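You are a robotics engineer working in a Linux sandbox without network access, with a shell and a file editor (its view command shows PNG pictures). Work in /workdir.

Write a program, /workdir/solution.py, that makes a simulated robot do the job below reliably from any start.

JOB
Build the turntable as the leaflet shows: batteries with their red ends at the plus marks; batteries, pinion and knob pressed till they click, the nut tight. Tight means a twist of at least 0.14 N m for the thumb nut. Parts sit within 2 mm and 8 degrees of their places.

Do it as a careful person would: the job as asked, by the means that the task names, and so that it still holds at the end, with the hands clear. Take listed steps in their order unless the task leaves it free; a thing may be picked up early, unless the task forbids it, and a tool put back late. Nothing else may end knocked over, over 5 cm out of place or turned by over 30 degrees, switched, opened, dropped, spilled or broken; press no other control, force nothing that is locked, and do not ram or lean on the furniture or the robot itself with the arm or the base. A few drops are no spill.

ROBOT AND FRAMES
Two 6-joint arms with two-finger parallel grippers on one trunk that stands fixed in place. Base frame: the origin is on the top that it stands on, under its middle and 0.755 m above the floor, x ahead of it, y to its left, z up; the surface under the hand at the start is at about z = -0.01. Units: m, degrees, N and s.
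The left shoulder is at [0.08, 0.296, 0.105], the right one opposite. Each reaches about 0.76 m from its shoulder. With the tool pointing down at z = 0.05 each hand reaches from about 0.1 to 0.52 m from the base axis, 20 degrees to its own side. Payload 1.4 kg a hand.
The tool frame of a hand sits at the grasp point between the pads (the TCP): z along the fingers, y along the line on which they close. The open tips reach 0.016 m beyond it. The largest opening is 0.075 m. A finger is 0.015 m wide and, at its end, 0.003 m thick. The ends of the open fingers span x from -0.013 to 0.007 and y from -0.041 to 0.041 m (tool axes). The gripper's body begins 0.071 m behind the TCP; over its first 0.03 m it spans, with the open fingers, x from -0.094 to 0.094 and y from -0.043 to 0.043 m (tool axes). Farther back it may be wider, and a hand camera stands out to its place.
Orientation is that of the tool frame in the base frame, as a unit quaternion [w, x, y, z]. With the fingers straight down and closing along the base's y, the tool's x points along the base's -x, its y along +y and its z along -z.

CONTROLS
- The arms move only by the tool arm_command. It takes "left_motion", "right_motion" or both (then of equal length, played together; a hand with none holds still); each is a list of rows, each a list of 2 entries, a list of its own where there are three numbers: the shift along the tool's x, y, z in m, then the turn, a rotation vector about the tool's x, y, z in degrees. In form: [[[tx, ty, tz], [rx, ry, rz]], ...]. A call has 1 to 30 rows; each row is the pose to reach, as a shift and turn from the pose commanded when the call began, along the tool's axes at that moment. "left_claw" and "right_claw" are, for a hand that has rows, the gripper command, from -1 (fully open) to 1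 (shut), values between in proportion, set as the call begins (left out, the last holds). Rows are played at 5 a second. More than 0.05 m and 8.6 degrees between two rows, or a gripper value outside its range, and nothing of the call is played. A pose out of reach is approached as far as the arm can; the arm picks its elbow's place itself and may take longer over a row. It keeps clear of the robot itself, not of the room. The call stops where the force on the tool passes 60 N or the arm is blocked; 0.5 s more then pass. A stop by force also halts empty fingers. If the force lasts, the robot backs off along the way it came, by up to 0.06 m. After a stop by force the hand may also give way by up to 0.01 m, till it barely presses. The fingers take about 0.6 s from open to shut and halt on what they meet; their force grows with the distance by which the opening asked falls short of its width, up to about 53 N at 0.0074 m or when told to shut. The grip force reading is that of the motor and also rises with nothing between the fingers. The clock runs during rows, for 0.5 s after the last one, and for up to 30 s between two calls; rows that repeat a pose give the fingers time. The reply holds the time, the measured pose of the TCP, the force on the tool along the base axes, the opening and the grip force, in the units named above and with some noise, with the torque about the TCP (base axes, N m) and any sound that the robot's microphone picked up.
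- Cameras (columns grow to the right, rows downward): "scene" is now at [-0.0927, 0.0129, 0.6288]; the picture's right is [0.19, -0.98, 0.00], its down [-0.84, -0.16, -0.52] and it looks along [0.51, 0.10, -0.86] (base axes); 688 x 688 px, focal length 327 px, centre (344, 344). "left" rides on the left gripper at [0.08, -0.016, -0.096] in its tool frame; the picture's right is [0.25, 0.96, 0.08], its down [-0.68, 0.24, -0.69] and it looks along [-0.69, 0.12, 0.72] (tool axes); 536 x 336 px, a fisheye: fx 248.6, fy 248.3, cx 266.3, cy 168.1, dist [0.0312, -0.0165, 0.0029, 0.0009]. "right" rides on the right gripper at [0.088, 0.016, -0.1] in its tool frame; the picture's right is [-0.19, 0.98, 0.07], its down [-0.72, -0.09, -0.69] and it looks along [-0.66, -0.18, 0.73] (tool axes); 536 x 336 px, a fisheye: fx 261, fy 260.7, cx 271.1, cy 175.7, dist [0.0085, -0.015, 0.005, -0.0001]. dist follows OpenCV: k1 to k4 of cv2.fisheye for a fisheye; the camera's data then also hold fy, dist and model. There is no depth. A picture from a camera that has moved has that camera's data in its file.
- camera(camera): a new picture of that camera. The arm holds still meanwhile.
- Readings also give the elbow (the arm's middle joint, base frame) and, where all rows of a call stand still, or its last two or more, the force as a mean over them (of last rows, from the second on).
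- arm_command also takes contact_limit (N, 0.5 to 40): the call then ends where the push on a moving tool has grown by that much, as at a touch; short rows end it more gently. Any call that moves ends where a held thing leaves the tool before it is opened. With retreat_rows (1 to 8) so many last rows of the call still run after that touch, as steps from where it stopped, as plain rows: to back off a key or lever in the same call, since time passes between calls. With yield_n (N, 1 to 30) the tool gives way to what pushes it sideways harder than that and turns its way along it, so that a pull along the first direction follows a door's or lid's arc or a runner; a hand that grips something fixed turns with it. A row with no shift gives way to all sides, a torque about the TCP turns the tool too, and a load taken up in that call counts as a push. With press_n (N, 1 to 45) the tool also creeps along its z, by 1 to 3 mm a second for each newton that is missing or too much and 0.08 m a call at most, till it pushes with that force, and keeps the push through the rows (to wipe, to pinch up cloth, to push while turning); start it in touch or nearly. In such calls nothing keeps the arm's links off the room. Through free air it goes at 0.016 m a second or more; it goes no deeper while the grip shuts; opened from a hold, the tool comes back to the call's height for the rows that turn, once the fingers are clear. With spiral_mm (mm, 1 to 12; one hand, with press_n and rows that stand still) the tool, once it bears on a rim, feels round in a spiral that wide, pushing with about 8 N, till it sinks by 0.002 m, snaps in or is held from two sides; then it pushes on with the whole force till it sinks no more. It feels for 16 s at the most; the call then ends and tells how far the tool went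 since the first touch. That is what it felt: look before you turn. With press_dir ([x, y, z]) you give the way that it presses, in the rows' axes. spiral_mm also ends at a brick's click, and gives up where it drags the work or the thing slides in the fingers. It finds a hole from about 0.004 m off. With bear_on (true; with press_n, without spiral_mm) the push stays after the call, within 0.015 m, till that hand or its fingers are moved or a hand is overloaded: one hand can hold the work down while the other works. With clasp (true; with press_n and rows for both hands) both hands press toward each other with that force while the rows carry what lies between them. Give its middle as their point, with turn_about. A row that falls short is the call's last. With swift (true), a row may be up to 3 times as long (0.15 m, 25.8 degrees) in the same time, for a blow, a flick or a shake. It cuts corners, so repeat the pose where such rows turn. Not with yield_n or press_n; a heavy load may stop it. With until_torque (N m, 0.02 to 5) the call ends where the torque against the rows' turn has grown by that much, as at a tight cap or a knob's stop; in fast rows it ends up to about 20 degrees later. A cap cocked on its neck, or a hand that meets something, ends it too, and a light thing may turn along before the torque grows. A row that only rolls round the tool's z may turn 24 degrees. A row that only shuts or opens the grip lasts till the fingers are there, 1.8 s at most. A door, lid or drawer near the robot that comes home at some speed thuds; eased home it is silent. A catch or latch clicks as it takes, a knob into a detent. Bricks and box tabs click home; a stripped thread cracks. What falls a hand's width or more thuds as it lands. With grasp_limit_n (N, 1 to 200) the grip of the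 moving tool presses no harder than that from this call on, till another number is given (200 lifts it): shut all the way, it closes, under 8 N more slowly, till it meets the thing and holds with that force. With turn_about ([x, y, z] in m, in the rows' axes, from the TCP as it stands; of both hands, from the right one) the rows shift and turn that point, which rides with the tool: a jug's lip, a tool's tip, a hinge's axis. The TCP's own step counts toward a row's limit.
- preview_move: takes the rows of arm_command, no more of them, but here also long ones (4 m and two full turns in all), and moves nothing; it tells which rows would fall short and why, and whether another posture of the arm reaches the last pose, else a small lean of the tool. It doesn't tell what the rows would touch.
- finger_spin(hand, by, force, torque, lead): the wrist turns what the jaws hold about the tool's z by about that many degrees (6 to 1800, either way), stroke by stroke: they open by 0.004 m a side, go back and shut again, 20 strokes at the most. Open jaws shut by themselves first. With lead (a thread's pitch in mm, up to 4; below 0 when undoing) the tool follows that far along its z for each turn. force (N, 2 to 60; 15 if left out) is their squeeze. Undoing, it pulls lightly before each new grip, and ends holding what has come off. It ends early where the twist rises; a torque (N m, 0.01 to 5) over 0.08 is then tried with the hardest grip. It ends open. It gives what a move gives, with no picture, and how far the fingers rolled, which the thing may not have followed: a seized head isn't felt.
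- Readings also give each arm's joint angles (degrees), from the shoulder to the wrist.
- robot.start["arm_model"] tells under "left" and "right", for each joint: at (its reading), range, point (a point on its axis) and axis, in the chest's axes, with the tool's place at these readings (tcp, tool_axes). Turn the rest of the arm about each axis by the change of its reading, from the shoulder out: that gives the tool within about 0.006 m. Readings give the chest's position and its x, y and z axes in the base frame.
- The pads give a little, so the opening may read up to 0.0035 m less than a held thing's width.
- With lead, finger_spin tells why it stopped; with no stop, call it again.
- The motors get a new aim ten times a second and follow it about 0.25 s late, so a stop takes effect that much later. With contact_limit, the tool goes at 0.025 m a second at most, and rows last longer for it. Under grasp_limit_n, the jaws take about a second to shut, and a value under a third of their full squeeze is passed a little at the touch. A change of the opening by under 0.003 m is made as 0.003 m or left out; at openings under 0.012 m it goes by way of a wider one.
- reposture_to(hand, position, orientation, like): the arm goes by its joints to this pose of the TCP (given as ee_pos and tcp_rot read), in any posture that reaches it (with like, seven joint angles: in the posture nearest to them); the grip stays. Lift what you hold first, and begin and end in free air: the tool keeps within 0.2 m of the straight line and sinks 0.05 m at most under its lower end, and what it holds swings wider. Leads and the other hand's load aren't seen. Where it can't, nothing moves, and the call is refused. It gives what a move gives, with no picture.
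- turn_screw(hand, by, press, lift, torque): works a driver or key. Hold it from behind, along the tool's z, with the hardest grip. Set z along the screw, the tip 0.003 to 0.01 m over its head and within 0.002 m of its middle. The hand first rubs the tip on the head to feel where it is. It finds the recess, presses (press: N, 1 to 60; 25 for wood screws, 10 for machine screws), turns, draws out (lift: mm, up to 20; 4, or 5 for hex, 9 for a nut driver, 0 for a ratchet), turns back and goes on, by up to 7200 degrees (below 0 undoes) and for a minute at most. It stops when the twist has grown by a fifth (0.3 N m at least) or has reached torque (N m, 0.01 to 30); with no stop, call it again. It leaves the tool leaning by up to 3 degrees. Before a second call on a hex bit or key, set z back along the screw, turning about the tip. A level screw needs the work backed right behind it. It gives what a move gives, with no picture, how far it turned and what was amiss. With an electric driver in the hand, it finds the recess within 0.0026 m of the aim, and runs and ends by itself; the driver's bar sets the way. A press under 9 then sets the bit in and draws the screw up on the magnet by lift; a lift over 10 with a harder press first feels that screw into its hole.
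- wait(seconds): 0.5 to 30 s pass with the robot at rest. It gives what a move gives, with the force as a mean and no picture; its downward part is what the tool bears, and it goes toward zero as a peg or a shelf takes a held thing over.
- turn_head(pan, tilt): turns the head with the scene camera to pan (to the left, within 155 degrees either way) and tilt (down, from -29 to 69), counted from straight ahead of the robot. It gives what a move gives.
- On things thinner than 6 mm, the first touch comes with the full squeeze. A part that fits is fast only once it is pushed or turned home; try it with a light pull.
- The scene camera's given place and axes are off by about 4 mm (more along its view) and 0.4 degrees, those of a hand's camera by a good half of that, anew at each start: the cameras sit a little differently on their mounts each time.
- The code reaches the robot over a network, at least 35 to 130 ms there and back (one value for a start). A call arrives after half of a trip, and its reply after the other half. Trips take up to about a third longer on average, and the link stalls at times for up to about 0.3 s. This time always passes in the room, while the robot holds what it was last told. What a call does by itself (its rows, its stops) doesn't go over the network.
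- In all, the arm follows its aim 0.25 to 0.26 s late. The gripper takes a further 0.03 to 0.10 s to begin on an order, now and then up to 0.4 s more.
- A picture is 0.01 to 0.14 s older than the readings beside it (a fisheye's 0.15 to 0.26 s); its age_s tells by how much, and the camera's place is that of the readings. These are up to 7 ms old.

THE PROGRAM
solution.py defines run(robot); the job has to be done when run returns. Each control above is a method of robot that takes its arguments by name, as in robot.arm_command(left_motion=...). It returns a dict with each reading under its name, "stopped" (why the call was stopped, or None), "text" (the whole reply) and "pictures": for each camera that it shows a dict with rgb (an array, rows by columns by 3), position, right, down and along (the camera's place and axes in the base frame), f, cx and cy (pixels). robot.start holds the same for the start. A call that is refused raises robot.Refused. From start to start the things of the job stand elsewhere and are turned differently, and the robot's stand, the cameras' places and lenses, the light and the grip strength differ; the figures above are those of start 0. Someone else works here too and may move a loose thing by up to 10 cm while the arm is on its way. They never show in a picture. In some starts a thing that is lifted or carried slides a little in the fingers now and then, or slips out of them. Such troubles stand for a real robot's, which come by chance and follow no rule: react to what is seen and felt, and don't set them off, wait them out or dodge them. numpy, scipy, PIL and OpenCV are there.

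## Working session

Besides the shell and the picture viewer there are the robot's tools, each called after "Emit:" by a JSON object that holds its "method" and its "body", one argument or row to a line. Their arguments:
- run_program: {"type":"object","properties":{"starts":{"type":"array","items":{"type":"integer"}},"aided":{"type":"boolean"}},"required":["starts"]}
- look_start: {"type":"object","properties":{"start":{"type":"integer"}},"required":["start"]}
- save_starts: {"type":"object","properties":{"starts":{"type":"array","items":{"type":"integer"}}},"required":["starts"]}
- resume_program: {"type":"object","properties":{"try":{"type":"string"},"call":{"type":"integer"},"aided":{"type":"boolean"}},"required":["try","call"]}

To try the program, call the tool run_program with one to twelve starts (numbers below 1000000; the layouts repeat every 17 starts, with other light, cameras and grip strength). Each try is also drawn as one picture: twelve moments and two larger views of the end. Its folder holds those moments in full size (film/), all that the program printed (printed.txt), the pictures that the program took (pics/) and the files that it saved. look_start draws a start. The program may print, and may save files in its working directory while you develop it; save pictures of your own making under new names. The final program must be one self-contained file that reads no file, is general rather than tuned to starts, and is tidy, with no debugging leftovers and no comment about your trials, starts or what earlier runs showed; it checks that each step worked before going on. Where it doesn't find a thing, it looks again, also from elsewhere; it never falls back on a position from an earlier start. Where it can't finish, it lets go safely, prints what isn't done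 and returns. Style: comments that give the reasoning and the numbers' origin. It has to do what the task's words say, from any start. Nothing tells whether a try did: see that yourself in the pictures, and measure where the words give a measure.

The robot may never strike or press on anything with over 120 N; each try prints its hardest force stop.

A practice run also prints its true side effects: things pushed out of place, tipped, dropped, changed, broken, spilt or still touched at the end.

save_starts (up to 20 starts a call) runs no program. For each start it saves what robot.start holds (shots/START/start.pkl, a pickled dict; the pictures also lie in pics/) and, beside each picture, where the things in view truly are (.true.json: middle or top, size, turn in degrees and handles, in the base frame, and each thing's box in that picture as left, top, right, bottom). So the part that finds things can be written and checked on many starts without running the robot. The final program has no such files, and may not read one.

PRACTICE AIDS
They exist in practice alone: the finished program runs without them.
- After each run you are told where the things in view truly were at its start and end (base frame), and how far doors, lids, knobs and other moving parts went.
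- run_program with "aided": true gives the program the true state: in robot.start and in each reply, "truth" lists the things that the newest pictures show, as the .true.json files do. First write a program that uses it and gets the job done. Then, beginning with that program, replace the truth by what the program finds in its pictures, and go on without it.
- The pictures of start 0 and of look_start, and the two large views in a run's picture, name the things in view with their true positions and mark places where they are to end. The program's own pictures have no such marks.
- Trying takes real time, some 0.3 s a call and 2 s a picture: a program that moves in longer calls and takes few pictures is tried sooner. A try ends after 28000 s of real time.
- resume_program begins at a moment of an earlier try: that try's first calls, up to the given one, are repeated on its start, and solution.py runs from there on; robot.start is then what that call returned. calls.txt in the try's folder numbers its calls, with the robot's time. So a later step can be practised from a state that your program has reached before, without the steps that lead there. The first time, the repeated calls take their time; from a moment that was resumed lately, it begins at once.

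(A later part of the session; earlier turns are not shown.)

```bash
cd /workdir && ls src dev runs | head -120 && wc -l src/*
```

```text
dev:
__pycache__
ba.py
build.py
calib.pkl
cam0.py
cands.pkl
core0.py
crop.py
ed.py
ends.py
ends2.py
ends3.py
exp.py
exp2.py
fat
fitf.py
fith.py
fith2.py
fitp.py
geo.py
gr.py
hook.py
housing.pkl
hz.py
k0.py
kin.py
l
lay.py
lg
li
lib.py
lp
mc.py
mont.py
near.py
odd
off.py
old_src
ov.py
pic.py
press.py
recal.py
scan.py
selfa.py
selfb.py
selfc.py
selfd.py
selfe.py
selff.py
sfm.py
slices.py
sm.py
src_v10
src_v2
src_v3
src_v4
src_v5
src_v6
src_v7
src_v8
src_v9
stiff.py
stub
t15.py
t16.py
t17.py
t18.py
tb.py
tbig.py
tf.py
tf.sh
tp.py
tr
tt.py
v1.py
v2.py

runs:
002_start13
003_start1
005_start1
005_start13
005_start3
006_start13
006_start3
007_start15
008_start15
009_start15
010_start15
011_start15
012_start15
013_start15
014_start15
015_start15
016_start15
017_start15
018_start15
019_start15
020_start15
021_start15
022_start15
023_start15
024_start15
025_start15
026_start15
027_start15
028_start15
029_start0
029_start1
029_start11
029_start12
029_start13
029_start14
029_start3
029_start4
029_start5
029_start6
029_start7
029_start9
    18 src/00_head.py
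    85 src/10_geom.py
   148 src/20_solids.py
   132 src/25_models.py
   207 src/30_picture.py
   119 src/40_linkage.py
    93 src/50_room.py
   172 src/55_space.py
   193 src/60_arm.py
   232 src/65_search.py
    85 src/70_calibrate.py
   164 src/75_survey.py
   198 src/80_plan.py
   158 src/85_handle.py
   248 src/90_assemble.py
   103 src/95_run.py
  2355 total
```

```bash
cd /workdir && cat src/55_space* src/60_arm*
```

```text
# ----------------------------------------------------------------------------
# How much space an arm has, and free ways for it.
# ----------------------------------------------------------------------------

CRAMPED = 8  # from about this cost on, an arm is likely to touch something
ARM_RADIUS, ELBOW_RADIUS = 0.036, 0.06
MAST = np.vstack([np.linspace(0 * UP, 0.15 * UP, 6), np.linspace(0.15 * UP, (-0.12, 0, 0.6), 12)])
# The fifth joint's motor stands far out from the wrist, on the side away from the shoulder.
WRIST_MOTOR = Block([(x, 32 * y, 32 * z - 74) for x in (0, 104) for y, z, _ in circle(12)], BLACK)
# The gaps, as in Space.gaps, that a moving arm should keep: it trails and sags by up to a centimetre.
ROOMY = np.array([2, 0.02, 0.025, 0.018])


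@functools.cache
def hand_shell(width):
    """The hand's blocks at this opening, each with the gap (m) that it should keep."""
    rail, *fingers = finger_solids(width)
    camera = Block([(x, y, z) for y in (-42, 42) for x, z in
                    ((97, -83), (113, -100), (85, -130), (-10, -130), (-10, -105))], BLACK)
    wrist = Block([(30 * x - 44, 30 * y, z) for x, y, _ in circle(10) for z in (-200, -100)], BLACK)
    # The farther from the fingertips, the less exactly the hand is steered.
    return [*zip(fingers, np.array([0, 1, 3] * 2) * MM), (rail, 4 * MM), (camera, 4 * MM), (wrist, 12 * MM)]


def short(value, enough):
    """0 while the value is enough; 1 when it is down to nothing."""
    return np.maximum(0.0, 1 - value / np.asarray(enough)) ** 2


def cheapest(options, *more_costs, limit=np.inf):
    """The total cost and the best of some (cost, option). The further costs are slow functions
    of an option, so each is only reckoned for an option that still leads."""
    queue = sorted((cost, order, 0, option) for order, (cost, option) in enumerate(options))
    while queue and queue[0][0] < limit:
        cost, order, stage, option = heapq.heappop(queue)
        if stage == len(more_costs):
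            return cost, option
        heapq.heappush(queue, (cost + more_costs[stage](option), order, stage + 1, option))
    return np.inf, None


def shortest_path(legs, more_cost, limit=np.inf):
    """The cost and the nodes of the best path from node 0 to node 1. legs(node) gives (cost, next
    node); more_cost(node, next node) is slow, and only reckoned for a leg that is about to be used."""
    order, done = itertools.count(), set()
    queue = [(0, next(order), True, [0])]
    while queue and queue[0][0] < limit:
        cost, _, checked, path = heapq.heappop(queue)
        if path[-1] in done:
            continue
        if not checked:
            heapq.heappush(queue, (cost + more_cost(*path[-2:]), next(order), True, path))
        elif path[-1] == 1:
            return cost, path
        else:
            done.add(path[-1])
            for more, node in legs(path[-1]):
                heapq.heappush(queue, (cost + more, next(order), False, [*path, node]))
    return np.inf, []


class Space:
    """Rates poses of one hand, with things standing as they do now and the other arm at rest."""

    def __init__(self, arm, without=None):
        self.arm, self.links, self.room = arm, arm.links, arm.room
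        points = self.room.points(without or arm.held)
        self.tall, self.tree = points[points[:, 2] > 0.06], KDTree(points)
        self.columns = np.ascontiguousarray(np.c_[points, np.ones(len(points))].T, np.float32)
        self.trunk = np.vstack([MAST, *arm.other.links.bones(arm.other.rest)])

    def hand_gap(self, tool, *widths):
        """The hand's least gap to things and the table at these openings, beyond what its blocks should keep."""
        shell = [entry for width in widths for entry in hand_shell(round(width))]
        gaps = [apply(tool, block.corners)[:, 2].min() - self.room.level - keep for block, keep in shell if keep]
        # Only what lies within 0.04 m of the hand's bounding box is of interest.
        x, y, z = local = np.float32(inverse(tool)[:3]) @ self.columns
        local = local[:, (abs(x) < 0.15) & (abs(y) < 0.1) & (z < 0.055)].T
        return min(gaps + [block.least_distance(local, 0.04 + keep) - keep for block, keep in shell])

    def load_gap(self, kind, pose):
        """The least gap between a carried part and things, walls or the table."""
        skin = apply(pose, kind.skin[::1 + len(kind.skin) // 600])
        return min(self.tree.query(skin, distance_upper_bound=0.04)[0].min(), self.room.wall_gaps(skin).min(),
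                   skin[:, 2].min() - self.room.level)

    def arm_gaps(self, tool, width):
        """The gaps to the robot's own trunk, and from the arm's high parts to the room."""
        _, elbow, wrist, _ = self.links.frames(self.links.joints(tool))
        blocks = [(WRIST_MOTOR, wrist), *((block, tool) for block, _ in hand_shell(round(width)))]
        outermost = np.vstack([elbow[:3, 3] + ELBOW_RADIUS * circle(16),
                               *(apply(pose, block.corners) for block, pose in blocks)])
        # The other arm rests only about where it should, so it is given a wider berth.
        column, upper_arm, forearm, _ = self.links.bones(tool)
        trunk = [(np.r_[column, upper_arm], ARM_RADIUS), (self.trunk, ARM_RADIUS + 0.025)]
        return (min(length(forearm[:, None] - self.trunk).min() - ARM_RADIUS - ELBOW_RADIUS - 0.025,
                    *(block.distance(apply(inverse(pose), bones)).min() - radius
                      for block, pose in blocks for bones, radius in trunk)),
                min(WRIST_MOTOR.least_distance(apply(inverse(wrist), self.tall), 0.1),
                    self.room.wall_gaps(outermost).min()))

    def gaps(self, tool, width):
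        """Degrees left to a joint limit, the two gaps of the arm and that of the hand."""
        return np.array([self.links.slack(tool), *self.arm_gaps(tool, width), self.hand_gap(tool, width)])

    def cost(self, tool, *widths, enough=0.005, daring=0.0):
        """0 for a roomy pose, and more the more the gaps fall short. daring (m) is added to the trunk's gap."""
        slack = self.links.slack(tool)
        if slack < 0:
            return np.inf
        to_trunk, to_room = self.arm_gaps(tool, max(widths))
        cost = short(slack, 6) + CRAMPED * short([to_trunk + daring, to_room], 0.01 + enough) @ (1, 2)
        if cost < 4 * CRAMPED:
            gap = self.hand_gap(tool, *widths)
            cost += short(gap, (enough, 0.012)) @ (4, 0.5) + 2 * max(0, -gap / MM)
        return cost

    def refusal(self, tool, width):
        """The cost of a pose that the robot's own guard against meeting itself bars, or nearly. That
        guard works with other shapes, and steps in anywhere from 45 mm of this model's gap down."""
        spare = self.arm.spare(tool, width) if self.arm_gaps(tool, width)[0] < 0.045 else np.inf
        return 8 * short(spare, 16) if spare >= 0 else np.inf


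def waypoints(links, ends):
    """Poses by which a hand may get round things: above and beside its two ends, and half way
    out from the shoulder, where there is room to turn the wrist."""
    poses = []
    for end in ends:
        inward = unit((links.base - end[:3, 3]) * [1, 1, 0])
        poses += [links.raised(shift(*inward * reach) @ end, rise)
                  for reach in (0, 0.06, -0.06) for rise in (25, 50, 80, 120)]
        for other, (reach, height) in itertools.product(ends, ((0.2, 0.15), (0.26, 0.15), (0.26, 0.09))):
            poses.append(links.upright(links.joints(end)[0], reach, height, links.joints(other)[5]))
    return poses


def free_way(arm, target, width, share):
    """The rows of the shortest way to the target that keeps this share of the roomy gaps, if there is one."""
    space, links, ends = Space(arm), arm.links, [arm.pose, target]

    def gaps(pose):
        found = space.gaps(pose, width)
        if arm.held:
            found[3] = min(found[3], space.load_gap(arm.held.kind, pose @ arm.grip))
        return found / ROOMY

    at_ends = [gaps(end) for end in ends]
    if links.slack(target) < -1:
        return []

    def is_free(pose):
        # Near a cramped end it is enough that the gaps grow, to the full over 100 mm.
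        needed = [there + share * length(difference(end, pose)) / 100 - 0.15 for end, there in zip(ends, at_ends)]
        return (gaps(pose) >= np.minimum(share, np.minimum(*needed))).all()

    nodes = ends + waypoints(links, ends)
    # The arm's big joints move the hand much farther than those of the wrist.
    joints = np.array([links.joints(node) for node in nodes]) * [1, 1, 1, 0.5, 0.5, 0.3]
    to_go = length(joints - joints[1])

    def detours(a):
        return zip(length(joints - joints[a]) + to_go - to_go[a] + 3, range(len(nodes)))

    def blocked(a, b):
        return 0 if all(map(is_free, links.sweep(nodes[a], nodes[b], pace=0.4)[::-1])) else np.inf

    _, path = shortest_path(detours, blocked)
    # The repeated row keeps the arm from cutting the corner.
    return [row for a, b in zip(path, path[1:]) for row in (*links.sweep(nodes[a], nodes[b]), nodes[b])]


# ----------------------------------------------------------------------------
# One arm with its camera.
# ----------------------------------------------------------------------------

def read_pose(reply, side):
    pose = shift(*reply[side + "_ee_pos"])
    pose[:3, :3] = Rotation.from_quat(np.roll(reply[side + "_tcp_rot"], -1)).as_matrix()
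    return pose


def camera_pose(data):
    pose = shift(*data["position"])
    pose[:3, :3] = Rotation.from_matrix(np.c_[data["right"], data["down"], data["along"]]).as_matrix()
    return pose


def as_rows(moves):
    return [[(move[:3] * MM).tolist(), move[3:].tolist()] for move in np.round(moves, 2)]


class Arm:
    def __init__(self, robot, side, room):
        self.robot, self.side, self.room = robot, side, room
        self.links = Linkage(side)
        self.rest = self.lookout(40 if side == "left" else 0)
        self.other = None
        self.gains = np.ones(3)
        # The part in the fingers, its pose in the tool frame as last seen, and as it was gripped.
        self.held = self.grip = self.first_grip = None
        self.clicked = False
        self.note(robot.start)
        self.aim = self.reading  # the commanded pose, but for an unknown constant
        self.data = robot.start["pictures"].get(side) or robot.camera(camera=side)["pictures"][side]
        self.given_mount = self.mount = inverse(self.reading) @ camera_pose(self.data)

    def note(self, reply):
        self.reading = read_pose(reply, self.side)
        self.width = reply[self.side + "_gripper_width"] / MM
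        self.force, self.moment = (np.array(reply[self.side + name]) for name in ("_wrist_force", "_moment"))
        if self.held:
            self.held.pose = self.pose @ self.grip
        return reply

    @property
    def pose(self):
        """Where the tool truly is, as well as that is known."""
        return self.links.true_pose(self.reading)

    def look(self):
        self.data = self.robot.camera(camera=self.side)["pictures"][self.side]
        self.reading = camera_pose(self.data) @ inverse(self.given_mount)
        return self.develop(self.data, self.width)

    def develop(self, data, width):
        """A picture from the camera's data, with the calibration as it is now."""
        tool = self.links.true_pose(camera_pose(data) @ inverse(self.given_mount))
        return Picture(data, tool @ self.mount, self.gains, (finger_solids(width), tool))

    def send(self, moves, width=None, **options):
        """One arm_command, with rows given as steps for nudged()."""
        options[self.side + "_motion"] = as_rows(moves)
        if width is not None:
            options[self.side + "_claw"] = float(np.clip(1 - 2 * width / OPEN, -1, 1))
        expected = nudged(self.reading, moves[-1])
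        try:
            reply = self.note(self.robot.arm_command(**options))
        except self.robot.Refused as refusal:
            raise Trouble(f"a move was refused: {refusal}") from None
        self.aim = self.reading if reply["stopped"] else nudged(self.aim, moves[-1])
        # A pop tells that a part has come off again.
        for sound in re.findall(r"\b(snap|click|pop)", reply["text"]):
            self.clicked = sound != "pop"
        harmless = "torque grew" if self.held else "left the tool"
        if reply["stopped"] and harmless not in reply["stopped"]:
            raise Trouble(reply["stopped"])
        if "out of reach" in reply["text"] and length(difference(expected, self.reading)) > 15:
            raise Trouble("a pose was out of reach")
        return reply

    def play(self, poses, width=None, **options):
        """Moves through these poses, and returns why it stopped short, if so. Rows count from the last command,
        not from where the soft joints have come to rest, so rows taken from the reading also cancel the sag."""
        ahead, stopped = [self.links.reading(pose) for pose in poses], None
        while ahead and not stopped:
            # A call takes 30 rows, at most 50 mm and 8.6 degrees apart.
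            rows = [self.reading]
            while ahead and len(rows) <= 30:
                move = difference(rows[-1], ahead[0])
                count = np.ceil(max(length(move[:3]) / 48, length(move[3:]) / 8.4))
                rows.append(nudged(rows[-1], move / count) if count > 1 else ahead.pop(0))
            stopped = self.send([difference(rows[0], row) for row in rows[1:]], width, **options)["stopped"]
            # Friction and light touches account for up to 20 N.
            if length(self.force) > 30:
                raise Trouble("the hand has met something")
        return stopped

    def spare(self, pose, width):
        """How much nearer (mm, up to 16) than this pose the robot would let the hand come to its column."""
        # The answer depends on where the other arm is, and much on the opening.
        self.other.park()
        if not self.held and abs(self.width - width) > 3:
            self.fly(self.rest, width)
        inward = unit((self.links.base - pose[:3, 3]) * [1, 1, 0])
        way = self.links.sweep(self.pose, self.links.raised(pose, 60), pace=4)[-12:]
        poses = way + [shift(*(gap * inward + rise * UP) * MM) @ pose for gap in range(0, 17, 2) for rise in (15, 0)]
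        rows = as_rows([difference(self.reading, self.links.reading(each)) for each in poses])
        reply = self.robot.preview_move(**{self.side + "_motion": rows})
        barred = re.search(r"row (\d+): the arm would meet", reply["text"])
        return (int(barred[1]) - 3 - len(way)) // 2 * 2 if barred else 16

    def slide(self, target, width=None):
        """A slow, straight move."""
        start = self.pose
        move = difference(start, target)
        count = int(max(length(move[:3]) / 20, length(move[3:]) / 6)) + 1
        self.play([nudged(start, move * k / count) for k in range(1, count + 1)] + [target], width)

    def lift(self, height):
        self.play([self.links.raised(self.pose, rise) for rise in (*np.arange(15, height, 15), height, height)])

    def settle(self, target, within, tries=3):
        """Repeats a move till friction leaves the tool this near (mm) to its target."""
        for _ in range(tries):
            if length(difference(self.pose, target) * [1, 1, 0.6, 0.5, 0.5, 0.3]) > within:
                self.slide(target)

    def set_fingers(self, width, rows=2, **options):
        self.send(np.zeros((rows, 6)), width, **options)

    def holds(self, kind):
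        """Whether the opening is that of such a part; the pads give by up to 3.5 mm."""
        return -4.5 < self.width - kind.width < 2

    # The force reading is mostly friction. How far the command has run ahead of the
    # tool tells a touch much better: one millimetre is about one newton.

    @property
    def lead(self):
        """The command as seen from the tool."""
        return inverse(self.reading) @ self.aim

    def lag(self, free_lead):
        """How far (mm) the tool has been held up since it had this lead."""
        return ((self.reading @ free_lead)[2, 3] - self.aim[2, 3]) / MM

    def command(self, aim):
        """Moves the command itself, 10 mm a row at most."""
        move = difference(self.aim, aim)
        return self.send([*np.linspace(0, move, 2 + int(length(move) / 8))[1:], move])

    def sink(self, depth, most_lag, sideways=lambda: np.zeros(2)):
        """Goes down by this depth (mm) or till the tool is held up, and returns the lag.
        Each step also goes sideways() mm."""
        free_lead, lowest = self.lead, self.pose[2, 3] - depth * MM
        while self.lag(free_lead) < most_lag and self.pose[2, 3] > lowest:
            self.play([shift(*sideways() * MM, -2.5 * MM) @ self.pose] * 2)
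            if self.lag(free_lead) < 0.6:
                free_lead = self.lead
        return self.lag(free_lead)

    def press(self, point, least, most):
        """Pushes a point of the tool frame down with the least force, and ever harder till it has clicked."""
        start, tool = self.aim, self.reading
        for force in np.arange(5, most + 1, 5):
            self.command(self.links.pushing(start, tool, point, -force * UP))
            # The robot halts at 60 N.
            if (self.clicked and force >= least) or length(self.force) > 52:
                break
        # What has clicked sits about 2 mm deeper, and mustn't be pulled out again.
        self.command(shift(z=-2 * MM * self.clicked) @ start)

    def lookout(self, swivel, yaw=0):
        """A high pose near the arm's own foot, where it meets nothing even in an unknown room."""
        return self.links.upright(swivel, 0.2, 0.15, yaw)

    def park(self):
        if length(difference(self.pose, self.rest)) > 25:
            self.fly(self.rest)

    def travel(self, target, width=None):
        self.other.park()
        self.fly(target, width)

    def fly(self, target, width=None):
        """A move through the air that keeps clear of things."""
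        for share in (1, 0.5, 0.2):
            way = free_way(self, target, max(self.width, width or 0), share)
            log('way', share, len(way or []))
            if way:
                return self.play(way, width=width)
        raise Trouble("there is no free way for the hand")
```

```bash
cd /workdir && cat src/80_plan* src/85_handle*
```

```text
# ----------------------------------------------------------------------------
# Planning how a part gets to its seat: in one go, or by way of free spots on the
# table, where it is stood up, turned round or left for the other arm.
# ----------------------------------------------------------------------------

PINCH = 11 * MM  # along the tool's z, the middle of the patch with which the fingertips hold
TIPS = np.array([(x, y, 16) for x in (-5, 7) for y in (-1, 1)])  # mm, but y is only a side
SPINS = np.array([turn(z=spin) for spin in range(0, 360, 6)])
HEADROOM = 10  # mm by which a hand must be able to rise straight from the table
DARING = 12 * MM  # by which a grasp may cut the model's gap to the trunk, as the robot is asked about it
SPARE, SPARE_IF_CRAMPED, SPARE_AT_SEAT = 14, 10, 5  # mm by which the fingers open wider than a part


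def grips(kind, fine):
    """(lean, height): the hand leans about the line on which the fingers close, and they hold the
    part this high (mm) on its axis. Near the table a hand leans by little more than 45 degrees,
    so leans near 45 serve to stand a part up. The fine ones are for parts in cramped places."""
    upright, halfway = (0, 12, 18, 24, 30, 36) if fine else (0, 12, 24, 36), (43, 47, 52)
    lying = np.arange(60, 136, 7.5 if fine else 15) if kind.rolls else ()
    found = [(lean, kind.top / 2) for lean in lying]
    if kind is BATTERY:
        found += [(lean, kind.top / 2) for lean in halfway]
        found += itertools.product((*halfway, *lying) if fine else (), (8, kind.top - 8))
    else:
        for lean in upright + halfway:
            corner = 5 * np.cos(np.radians(lean)) + 7 * np.sin(np.radians(lean))
            found.append((lean, min(kind.top - 2, kind.top - kind.depth + corner)))
    return sorted({(side * lean, height) for lean, height in found for side in (-1, 1)})


def opening_for(kind, pose, tool):
    """The least opening that lets the fingers, 22 mm broad near their tips, pass a part that may lie askew."""
    skew = np.arcsin(min(0.8, abs(pose[:3, 2] @ tool[:3, 1])))
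    return kind.width / np.cos(skew) + min(22, kind.top) * np.tan(skew)


def spins_of(pose, square=False):
    """Turns about a part's axis that leave it as it was."""
    return SPINS[::len(SPINS) // 4] if square else turn(z=heading(pose[2, :3])) @ SPINS


def ground_rises(room, tools, width, margin=0):
    """How much higher (mm) tool poses have to be for the fingertips to clear the ground at this
    opening, even if they come down by the margin (mm) to one side."""
    tips = (TIPS * [1, width / 2 + 2.5, 1] * MM) @ tools[..., :3, :3].swapaxes(-1, -2) + tools[..., None, :3, 3]
    ground = room.ground(tips[..., None, :] + margin * MM * circle(4)).max(-1)
    return ((ground - tips[..., 2]) / MM + 0.5).max(-1, initial=0)


def rated(room, kind, tools):
    """(cost, tool pose) for those of some poses in which a hand can hold such a part near the ground."""
    # Where the fingertips would meet the ground, they have to hold the part less deeply.
    rises, rolls = ground_rises(room, tools, kind.width), tools[:, 2, 1]
    tools[:, 2, 3] += rises * MM
    losses = rises / np.sqrt(1.001 - rolls ** 2)
    tilts = np.degrees(np.arccos(-tools[:, 2, 2].clip(-1, 1)))
    costs = (tilts / 20) ** 2 + (losses / 1.5) ** 2 + (rolls / 0.3) ** 2
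    usable = (tilts < 57) & (losses < 4)
    return list(zip(costs[usable], tools[usable]))


def grasps(room, kind, pose, grip, skews):
    """(cost, tool pose) for the ways to hold a part at this pose with this grip. The fingers
    may come askew to the part's axis by some angles, as they turn it when they close."""
    lean, height = grip
    pinched = pose @ shift(z=height * MM) @ spins_of(pose, kind is RED_GEAR)
    # The fingers slant out toward their back, and have to fit between the clips of a battery's bay.
    hold = DOWN @ turn(y=lean) @ shift(2 * MM * (kind is BATTERY), 0, -PINCH)
    return [(cost + (skew / 15) ** 2, tool) for skew in skews
            for cost, tool in rated(room, kind, pinched @ turn(x=skew) @ hold)]


def best_grasp(space, kind, options, opening, leeway, headroom, ask=True):
    """The cost and the pose of the best of these grasps that has room, and from which the hand can
    rise straight by the headroom (mm). opening is a function of the pose. The robot may be asked, too."""
    def cost(tool):
        if space.links.slack(shift(z=headroom * MM) @ tool) < 0:
            return np.inf
        cramp = space.cost(tool, kind.width - 2, opening(tool), daring=DARING)
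        if cramp > leeway * CRAMPED:
            return np.inf
        failures = sum(length(difference(tool, other)) < 15 for other in space.room.failed)
        return (cramp + failures + (space.links.joints(tool)[5] / 150) ** 2
                + ground_rises(space.room, tool, opening(tool), margin=6) / 2)

    return cheapest(options, cost, lambda tool: ask and space.refusal(tool, opening(tool)))


def free_spots(room, arms, part):
    """Roomy places for a part: some that both arms reach well, and some near where it is."""
    kind, spots = part.kind, TABLE[::8, ::8].reshape(-1, 3)
    spots = spots[(spots[:, 0] > 0.13) & room.is_open(spots) & (room.wall_gaps(spots) > 0.13)]
    spots = spots + np.outer(room.ground(spots), UP)
    gaps = KDTree(room.points(without=part)[:, :2]).query(spots[:, :2])[0] - kind.reach
    uneven = (room.ground(spots[:, None] + (kind.reach + 0.012) * circle(16)) != spots[:, 2:]).mean(1)
    # The platter is too big to keep off the board's edge, but also to tilt much on it.
    flaws = 8 * short(gaps, 0.06) + np.where(gaps < 0.012, np.inf, uneven * (4 if kind is PLATTER else 1000))
    reaches = np.array([length((spots - arm.links.base)[:, :2]) for arm in arms])
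    chosen = []
    for costs in (flaws + (reaches.max(0) / 0.3) ** 4,
                  flaws + ((reaches.min(0) - 0.28) / 0.08) ** 2 + 4 * length(spots - part.middle)):
        for _ in range(4):
            if costs.min() < 30:
                chosen.append(spots[costs.argmin()])
                costs[length(spots - chosen[-1]) < 0.05] = np.inf
    return chosen


def stopovers(room, arms, part):
    """Poses in which a part may be put down on its way."""
    kind, turns = part.kind, []
    if kind is not BATTERY:
        turns += [turn(z=spin) for spin in ((0, 45) if kind is RED_GEAR else (0,))]
    if kind is BATTERY or part.pose[2, 2] < 0.7:
        turns += [turn(z=yaw) @ turn(y=90) for yaw in range(0, 360, 45)]
    poses = []
    for pose, spot in itertools.product(turns, free_spots(room, arms, part)):
        lowest = apply(pose, kind.skin)[:, 2].min()
        poses.append(placed(pose, spot - np.r_[apply(pose, kind.middle)[:2], lowest]))
    return poses


class Leg:
    """One carry: the arm takes the part with this tool pose and opening, and brings it to the stop or its seat."""

    def __init__(self, part, arm, tool, opening, stop):
        self.part, self.arm, self.tool, self.opening, self.stop = part, arm, tool, opening, stop


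def plan(room, arms, part, seat, leeway, limit):
    """The cost and the first leg of the best way for a part into its seat. The first arm builds."""
    kind, fine = part.kind, leeway > 1
    places = [part.pose, room.housing.pose @ seat.pose, *stopovers(room, arms, part)]
    spaces = {arm: Space(arm, without=part) for arm in arms}
    holds = set(itertools.product(range(len(arms)), grips(kind, fine)))
    # A long part that lies is turned most easily.
    skew = 20 if kind.height > 3 * kind.radius and abs(part.pose[2, 2]) < 0.7 else 10
    skews = skew * np.arange(-2, 3) if fine else (0,)

    @functools.cache
    def options(place, grip):
        found = sorted(grasps(room, kind, places[place], grip, (0,) if place else skews), key=lambda entry: entry[0])
        # Awkward grasps are only worth a thought where there is no choice of the place.
        return [entry for entry in found if entry[0] < found[0][0] + (2 if place > 1 else 12 * leeway)]

    def least(place, grip):
        return min((cost for cost, _ in options(place, grip)), default=np.inf)

    def opening(place, tool):
        spare = SPARE_AT_SEAT if place == 1 else SPARE_IF_CRAMPED if fine and place == 0 else SPARE
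        return opening_for(kind, places[place], tool) + spare

    @functools.cache
    def best(place, hold, ask):
        return best_grasp(spaces[arms[hold[0]]], kind, options(place, hold[1]), functools.partial(opening, place),
                          leeway, seat.headroom + 6 if place == 1 else HEADROOM, ask)

    # The nodes are places, by their numbers, and holds; each step joins one with the other.
    def steps_from(node):
        for other in range(1, len(places)) if node in holds else holds:
            (arm, grip), place = (node, other) if node in holds else (other, node)
            if place != 1 and length(places[place][:3, 3] - arms[arm].links.base) < (0.5 if place else 0.68):
                yield 2 + 0.3 * arm + least(place, grip), other
            elif place == 1 and arm == 0 and (kind is not BATTERY or grip[1] == kind.top / 2):
                # A leaning hand matters most at the seat, where it has to be exact.
                yield 6 * least(place, grip), other

    def more_cost(a, b):
        hold, place = (a, b) if a in holds else (b, a)
        return best(place, hold, place == 0 and hold in asked)[0] - least(place, hold[1])

    # Asking the robot takes time, so it is only asked about the first grasp of the way that leads.
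    asked = set()
    cost, path = shortest_path(steps_from, more_cost, limit)
    while path and path[1] not in asked:
        asked.add(path[1])
        cost, path = shortest_path(steps_from, more_cost, limit)
    log('plan', kind.name, part.middle * 1e3, leeway, round(cost, 1), [(n[0], *np.round(n[1]).tolist()) if n in holds else (places[n][:3, 3] * 1e3).round().tolist() for n in path])
    if not path:
        return np.inf, None
    _, tool = best(0, path[1], True)
    log('first grasp', round(_, 1), 'z', tool[:3, 2], 'y', tool[:3, 1], round(opening(0, tool)))
    return cost, Leg(part, arms[path[1][0]], tool, opening(0, tool), None if path[2] == 1 else places[path[2]])


def next_leg(room, arms, seat):
    """The first leg for the part that is easiest to bring to a seat."""
    # Easy ways, even with a stop, cost under 14. Else a closer look at all grips is worth its time.
    for leeway, limit in ((1, 15), (1.3, np.inf), (3, np.inf)):
        best = limit, None
        for part in sorted(room.loose(seat.kind), key=lambda part: length(part.middle - room.housing.middle)):
            best = min(best, plan(room, arms, part, seat, leeway, best[0] - 1), key=lambda entry: entry[0])
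        if best[1]:
            return best[1]
    # A part that no hand gets at has most likely been seen wrongly.
    raise Missing(room.loose(seat.kind)[0], "is out of both hands' reach")


# ----------------------------------------------------------------------------
# Picking parts up and putting them down.
# ----------------------------------------------------------------------------

def see_loose(room, part, picture, slide, doubt=None, least_mark=0.27):
    """Corrects a part's pose by a picture, and returns the doubt that is left."""
    wide = part.spread(6, 2, 1, 5) if room.is_flat_under(part) else part.spread(8, 6, 4, 5)
    fit = sight(room, part, picture, wide if doubt is None else doubt, slide)
    if fit.support < 0.75:
        # The outline may have caught the wrong one of two edges that run side by side.
        other = max((sight(room, part, picture, wide, slide, side * nudge)
                     for nudge in np.linalg.cholesky(wide).T for side in (-1, 1)), key=lambda each: each.support)
        log('NOTE refit', round(fit.support, 2), round(other.support, 2))
        if other.support > fit.support + 0.2:
            fit = other
    mark = mark_of(room, part, fit, picture)
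    log('loose', part.kind.name, (fit.pose[:3, 3] - part.pose[:3, 3]) * 1e3, difference(part.pose, fit.pose)[3:], round(fit.support, 2), fit.count, 'mark', round(mark, 2)); show('loose', room, part, fit.pose, picture)
    if mark < least_mark:
        raise Missing(part)
    part.pose = fit.pose
    # A picture tells least about the distance, and the ground sets a bound to that.
    backward = picture.eye - part.middle
    part.pose = shift(*backward / backward[2] * max(0, room.sunk(part) - 3 * MM)) @ part.pose
    # From one place of the arm to the next, its errors change a little.
    return fit.doubt + part.spread(1.2, 1.2, 0.2, 1)


def see_load(arm, picture):
    """Corrects the held part's pose in the fingers. Along the line of sight one picture tells
    little, so the part is taken to be about as it was gripped, unless it has plainly slid."""
    def fit_round(grip, deviations, slide):
        arm.held.pose = arm.pose @ grip
        return sight(arm.room, arm.held, picture, wobble(deviations, shift(z=-PINCH) @ grip), slide)

    fit = fit_round(arm.first_grip, [1.5, 0.7, 1, 0.5, 1, 0.5], 0)
    if fit.support < 0.75:
        moved = max((fit_round(arm.grip, [3, 0.7, 4, 0.5, 8, 0.5], slide) for slide in (0, 18)),
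                    key=lambda each: each.support)
        log('slid?', round(moved.support, 2), moved.count, difference(fit.pose, moved.pose))
        if moved.support > fit.support + 0.2:
            fit, arm.first_grip = moved, inverse(arm.pose) @ moved.pose
    arm.held.pose, arm.grip = fit.pose, inverse(arm.pose) @ fit.pose
    log('load', arm.held.kind.name, arm.grip[:3, 3] * 1e3, arm.grip[:3, 2], difference(arm.first_grip, arm.grip), round(fit.support, 2), fit.count); show('load', arm.room, arm.held, fit.pose, picture)


def gripped(pose):
    """How a part at this pose in the tool frame comes to lie between the pads as they close."""
    axis = pose[:3, 2]
    pose = about(PINCH * UP, swing(axis, axis * [1, 0, 1])) @ pose
    pose = pose @ turn(z=heading(pose[1, :3]) - 90)
    return shift(y=-pose[1, 3]) @ pose


def reach_for(leg):
    """Brings the open fingers round the part. Returns the tool's pose for the grip."""
    arm, part, room = leg.arm, leg.part, leg.arm.room
    hold = inverse(part.pose) @ leg.tool

    def above(height, aside=0.0):
        return arm.links.raised(part.pose @ hold @ shift(y=aside), height)

    # A view from the side and one from straight above cross at the part, and so give its height.
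    space = Space(arm)
    _, side_view = cheapest([(height / 60 + 0.05 / abs(y), above(height, y))
                             for height in (60, 80) for y in (-0.05, 0.05, -0.03, 0.03)],
                            lambda view: space.cost(view, leg.opening, enough=0.02), limit=CRAMPED)
    arm.travel(above(60) if side_view is None else side_view, leg.opening)
    doubt = see_loose(room, part, arm.look(), 20)
    arm.travel(above(40))
    doubt = see_loose(room, part, arm.look(), 6, doubt)
    planned, seen = (Space(arm, part).cost(tool, leg.opening, daring=DARING) for tool in (leg.tool, above(0)))
    log('cramp', round(planned, 1), round(seen, 1), round(length(difference(leg.tool, above(0))), 1))
    # With each visit, it takes more to make a new plan worth while.
    part.visits += 1
    if seen > max(planned, CRAMPED / 2) + part.visits ** 2:
        raise Trouble(f"the {part.kind.name} leaves the hand less room than it seemed")
    # The lower finger of a rolled hand meets the ground the earlier, the wider the hand is open.
    rise = ground_rises(room, leg.tool, leg.opening)
    for _ in range(3):
        arm.settle(above(rise + 10 + part.kind.depth / 2), 1)
        # A last correction sideways would let the hand sag, so the way ends going down.
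        for height in (4, 0):
            arm.slide(above(rise + height))
            if arm.force[2] > 6 and length(difference(above(rise + height), arm.pose)) > 9:
                raise Trouble("the hand has met something")
        part.pose = sight(room, part, arm.look(), doubt).pose
        log('at grasp', difference(above(rise), arm.pose), round(rise, 1)); truth_of(room, part)
        miss = difference(above(rise), arm.pose)[:3] * [1, 0.7, 1]
        if length(miss) < 2.3:
            break
    # Fingers that closed from farther off would flick the part away. Along the line of sight, the picture may err.
    if length(miss - 0.5 * np.outer(*[unit(arm.mount[:3, 3])] * 2) @ miss) > 5:
        raise Trouble(f"the hand doesn't get down to the {part.kind.name}")
    return above(0)


def pick_up(leg):
    arm, part, room, kind = leg.arm, leg.part, leg.arm.room, leg.part.kind
    room.failed.append(leg.tool)
    tool = reach_for(leg)
    if ground_rises(room, leg.tool, leg.opening) > 0.5 or abs(tool[:3, 1] @ part.pose[:3, 2]) > 0.25:
        # The fingers close step by step, so that the hand has time to sink and the part to turn.
        for width in np.arange(kind.width + 1, leg.opening - 3, 4)[::-1]:
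            arm.slide(shift(z=(ground_rises(room, leg.tool, width) - 1.5) * MM) @ tool, width=width)
    arm.set_fingers(0, rows=5)
    if arm.width > kind.width + 2:
        # The fingertips may have caught a wider step just below.
        arm.set_fingers(leg.opening, rows=3)
        arm.slide(shift(z=3 * MM) @ tool)
        arm.set_fingers(0, rows=5)
    if not arm.holds(kind):
        arm.set_fingers(leg.opening)
        raise Missing(part)
    room.failed.pop()
    arm.held = part
    arm.grip = arm.first_grip = gripped(inverse(arm.pose) @ part.pose)
    arm.lift(50)
    see_load(arm, arm.look())


def best_release(arm, poses, spare, headroom, preference=lambda tool: 0):
    """Of some poses for the held part, the one that leaves the hand the most room."""
    kind = arm.held.kind
    options = [(cost + preference(tool), tool) for cost, tool in rated(arm.room, kind, poses @ inverse(arm.grip))]
    cost, tool = best_grasp(Space(arm), kind, options, lambda _: kind.width + spare, 3, headroom)
    if tool is None:
        raise Trouble(f"the hand has no room to let go of the {kind.name}")
    log('release', round(cost, 1), arm.links.joints(tool))
    return tool @ arm.grip


def let_go(arm, spare):
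    part, arm.held = arm.held, None
    arm.set_fingers(part.kind.width + spare, rows=3)
    clear = arm.links.raised(arm.pose, 45)
    arm.lift(45)
    # The robot halts where a finger that still touched the part comes off it.
    arm.settle(clear, 10)


def put_down(arm, stops):
    """Sets the held part on the table, at one of these poses."""
    part = arm.held
    pose = best_release(arm, np.vstack([stop @ spins_of(stop, part.kind is RED_GEAR) for stop in stops]), SPARE, 0)
    arm.travel(arm.links.raised(pose @ inverse(arm.grip), 50))
    see_load(arm, arm.look())
    for height in (25, 10):
        arm.slide(arm.links.raised(pose @ inverse(arm.grip), height))
    # A hand that still presses would jump down as it opens.
    arm.lift(arm.sink(25, 2))
    log('down', (part.pose[:3, 3] - pose[:3, 3]) * 1e3)
    part.pose = placed(pose, np.r_[part.pose[:2, 3], pose[2, 3]])
    let_go(arm, SPARE)
    # A part that has toppled still covers some of its outline.
    see_loose(arm.room, part, arm.look(), 12, least_mark=0.45 if part.kind.rolls else 0.27)
    truth_of(arm.room, part)
```

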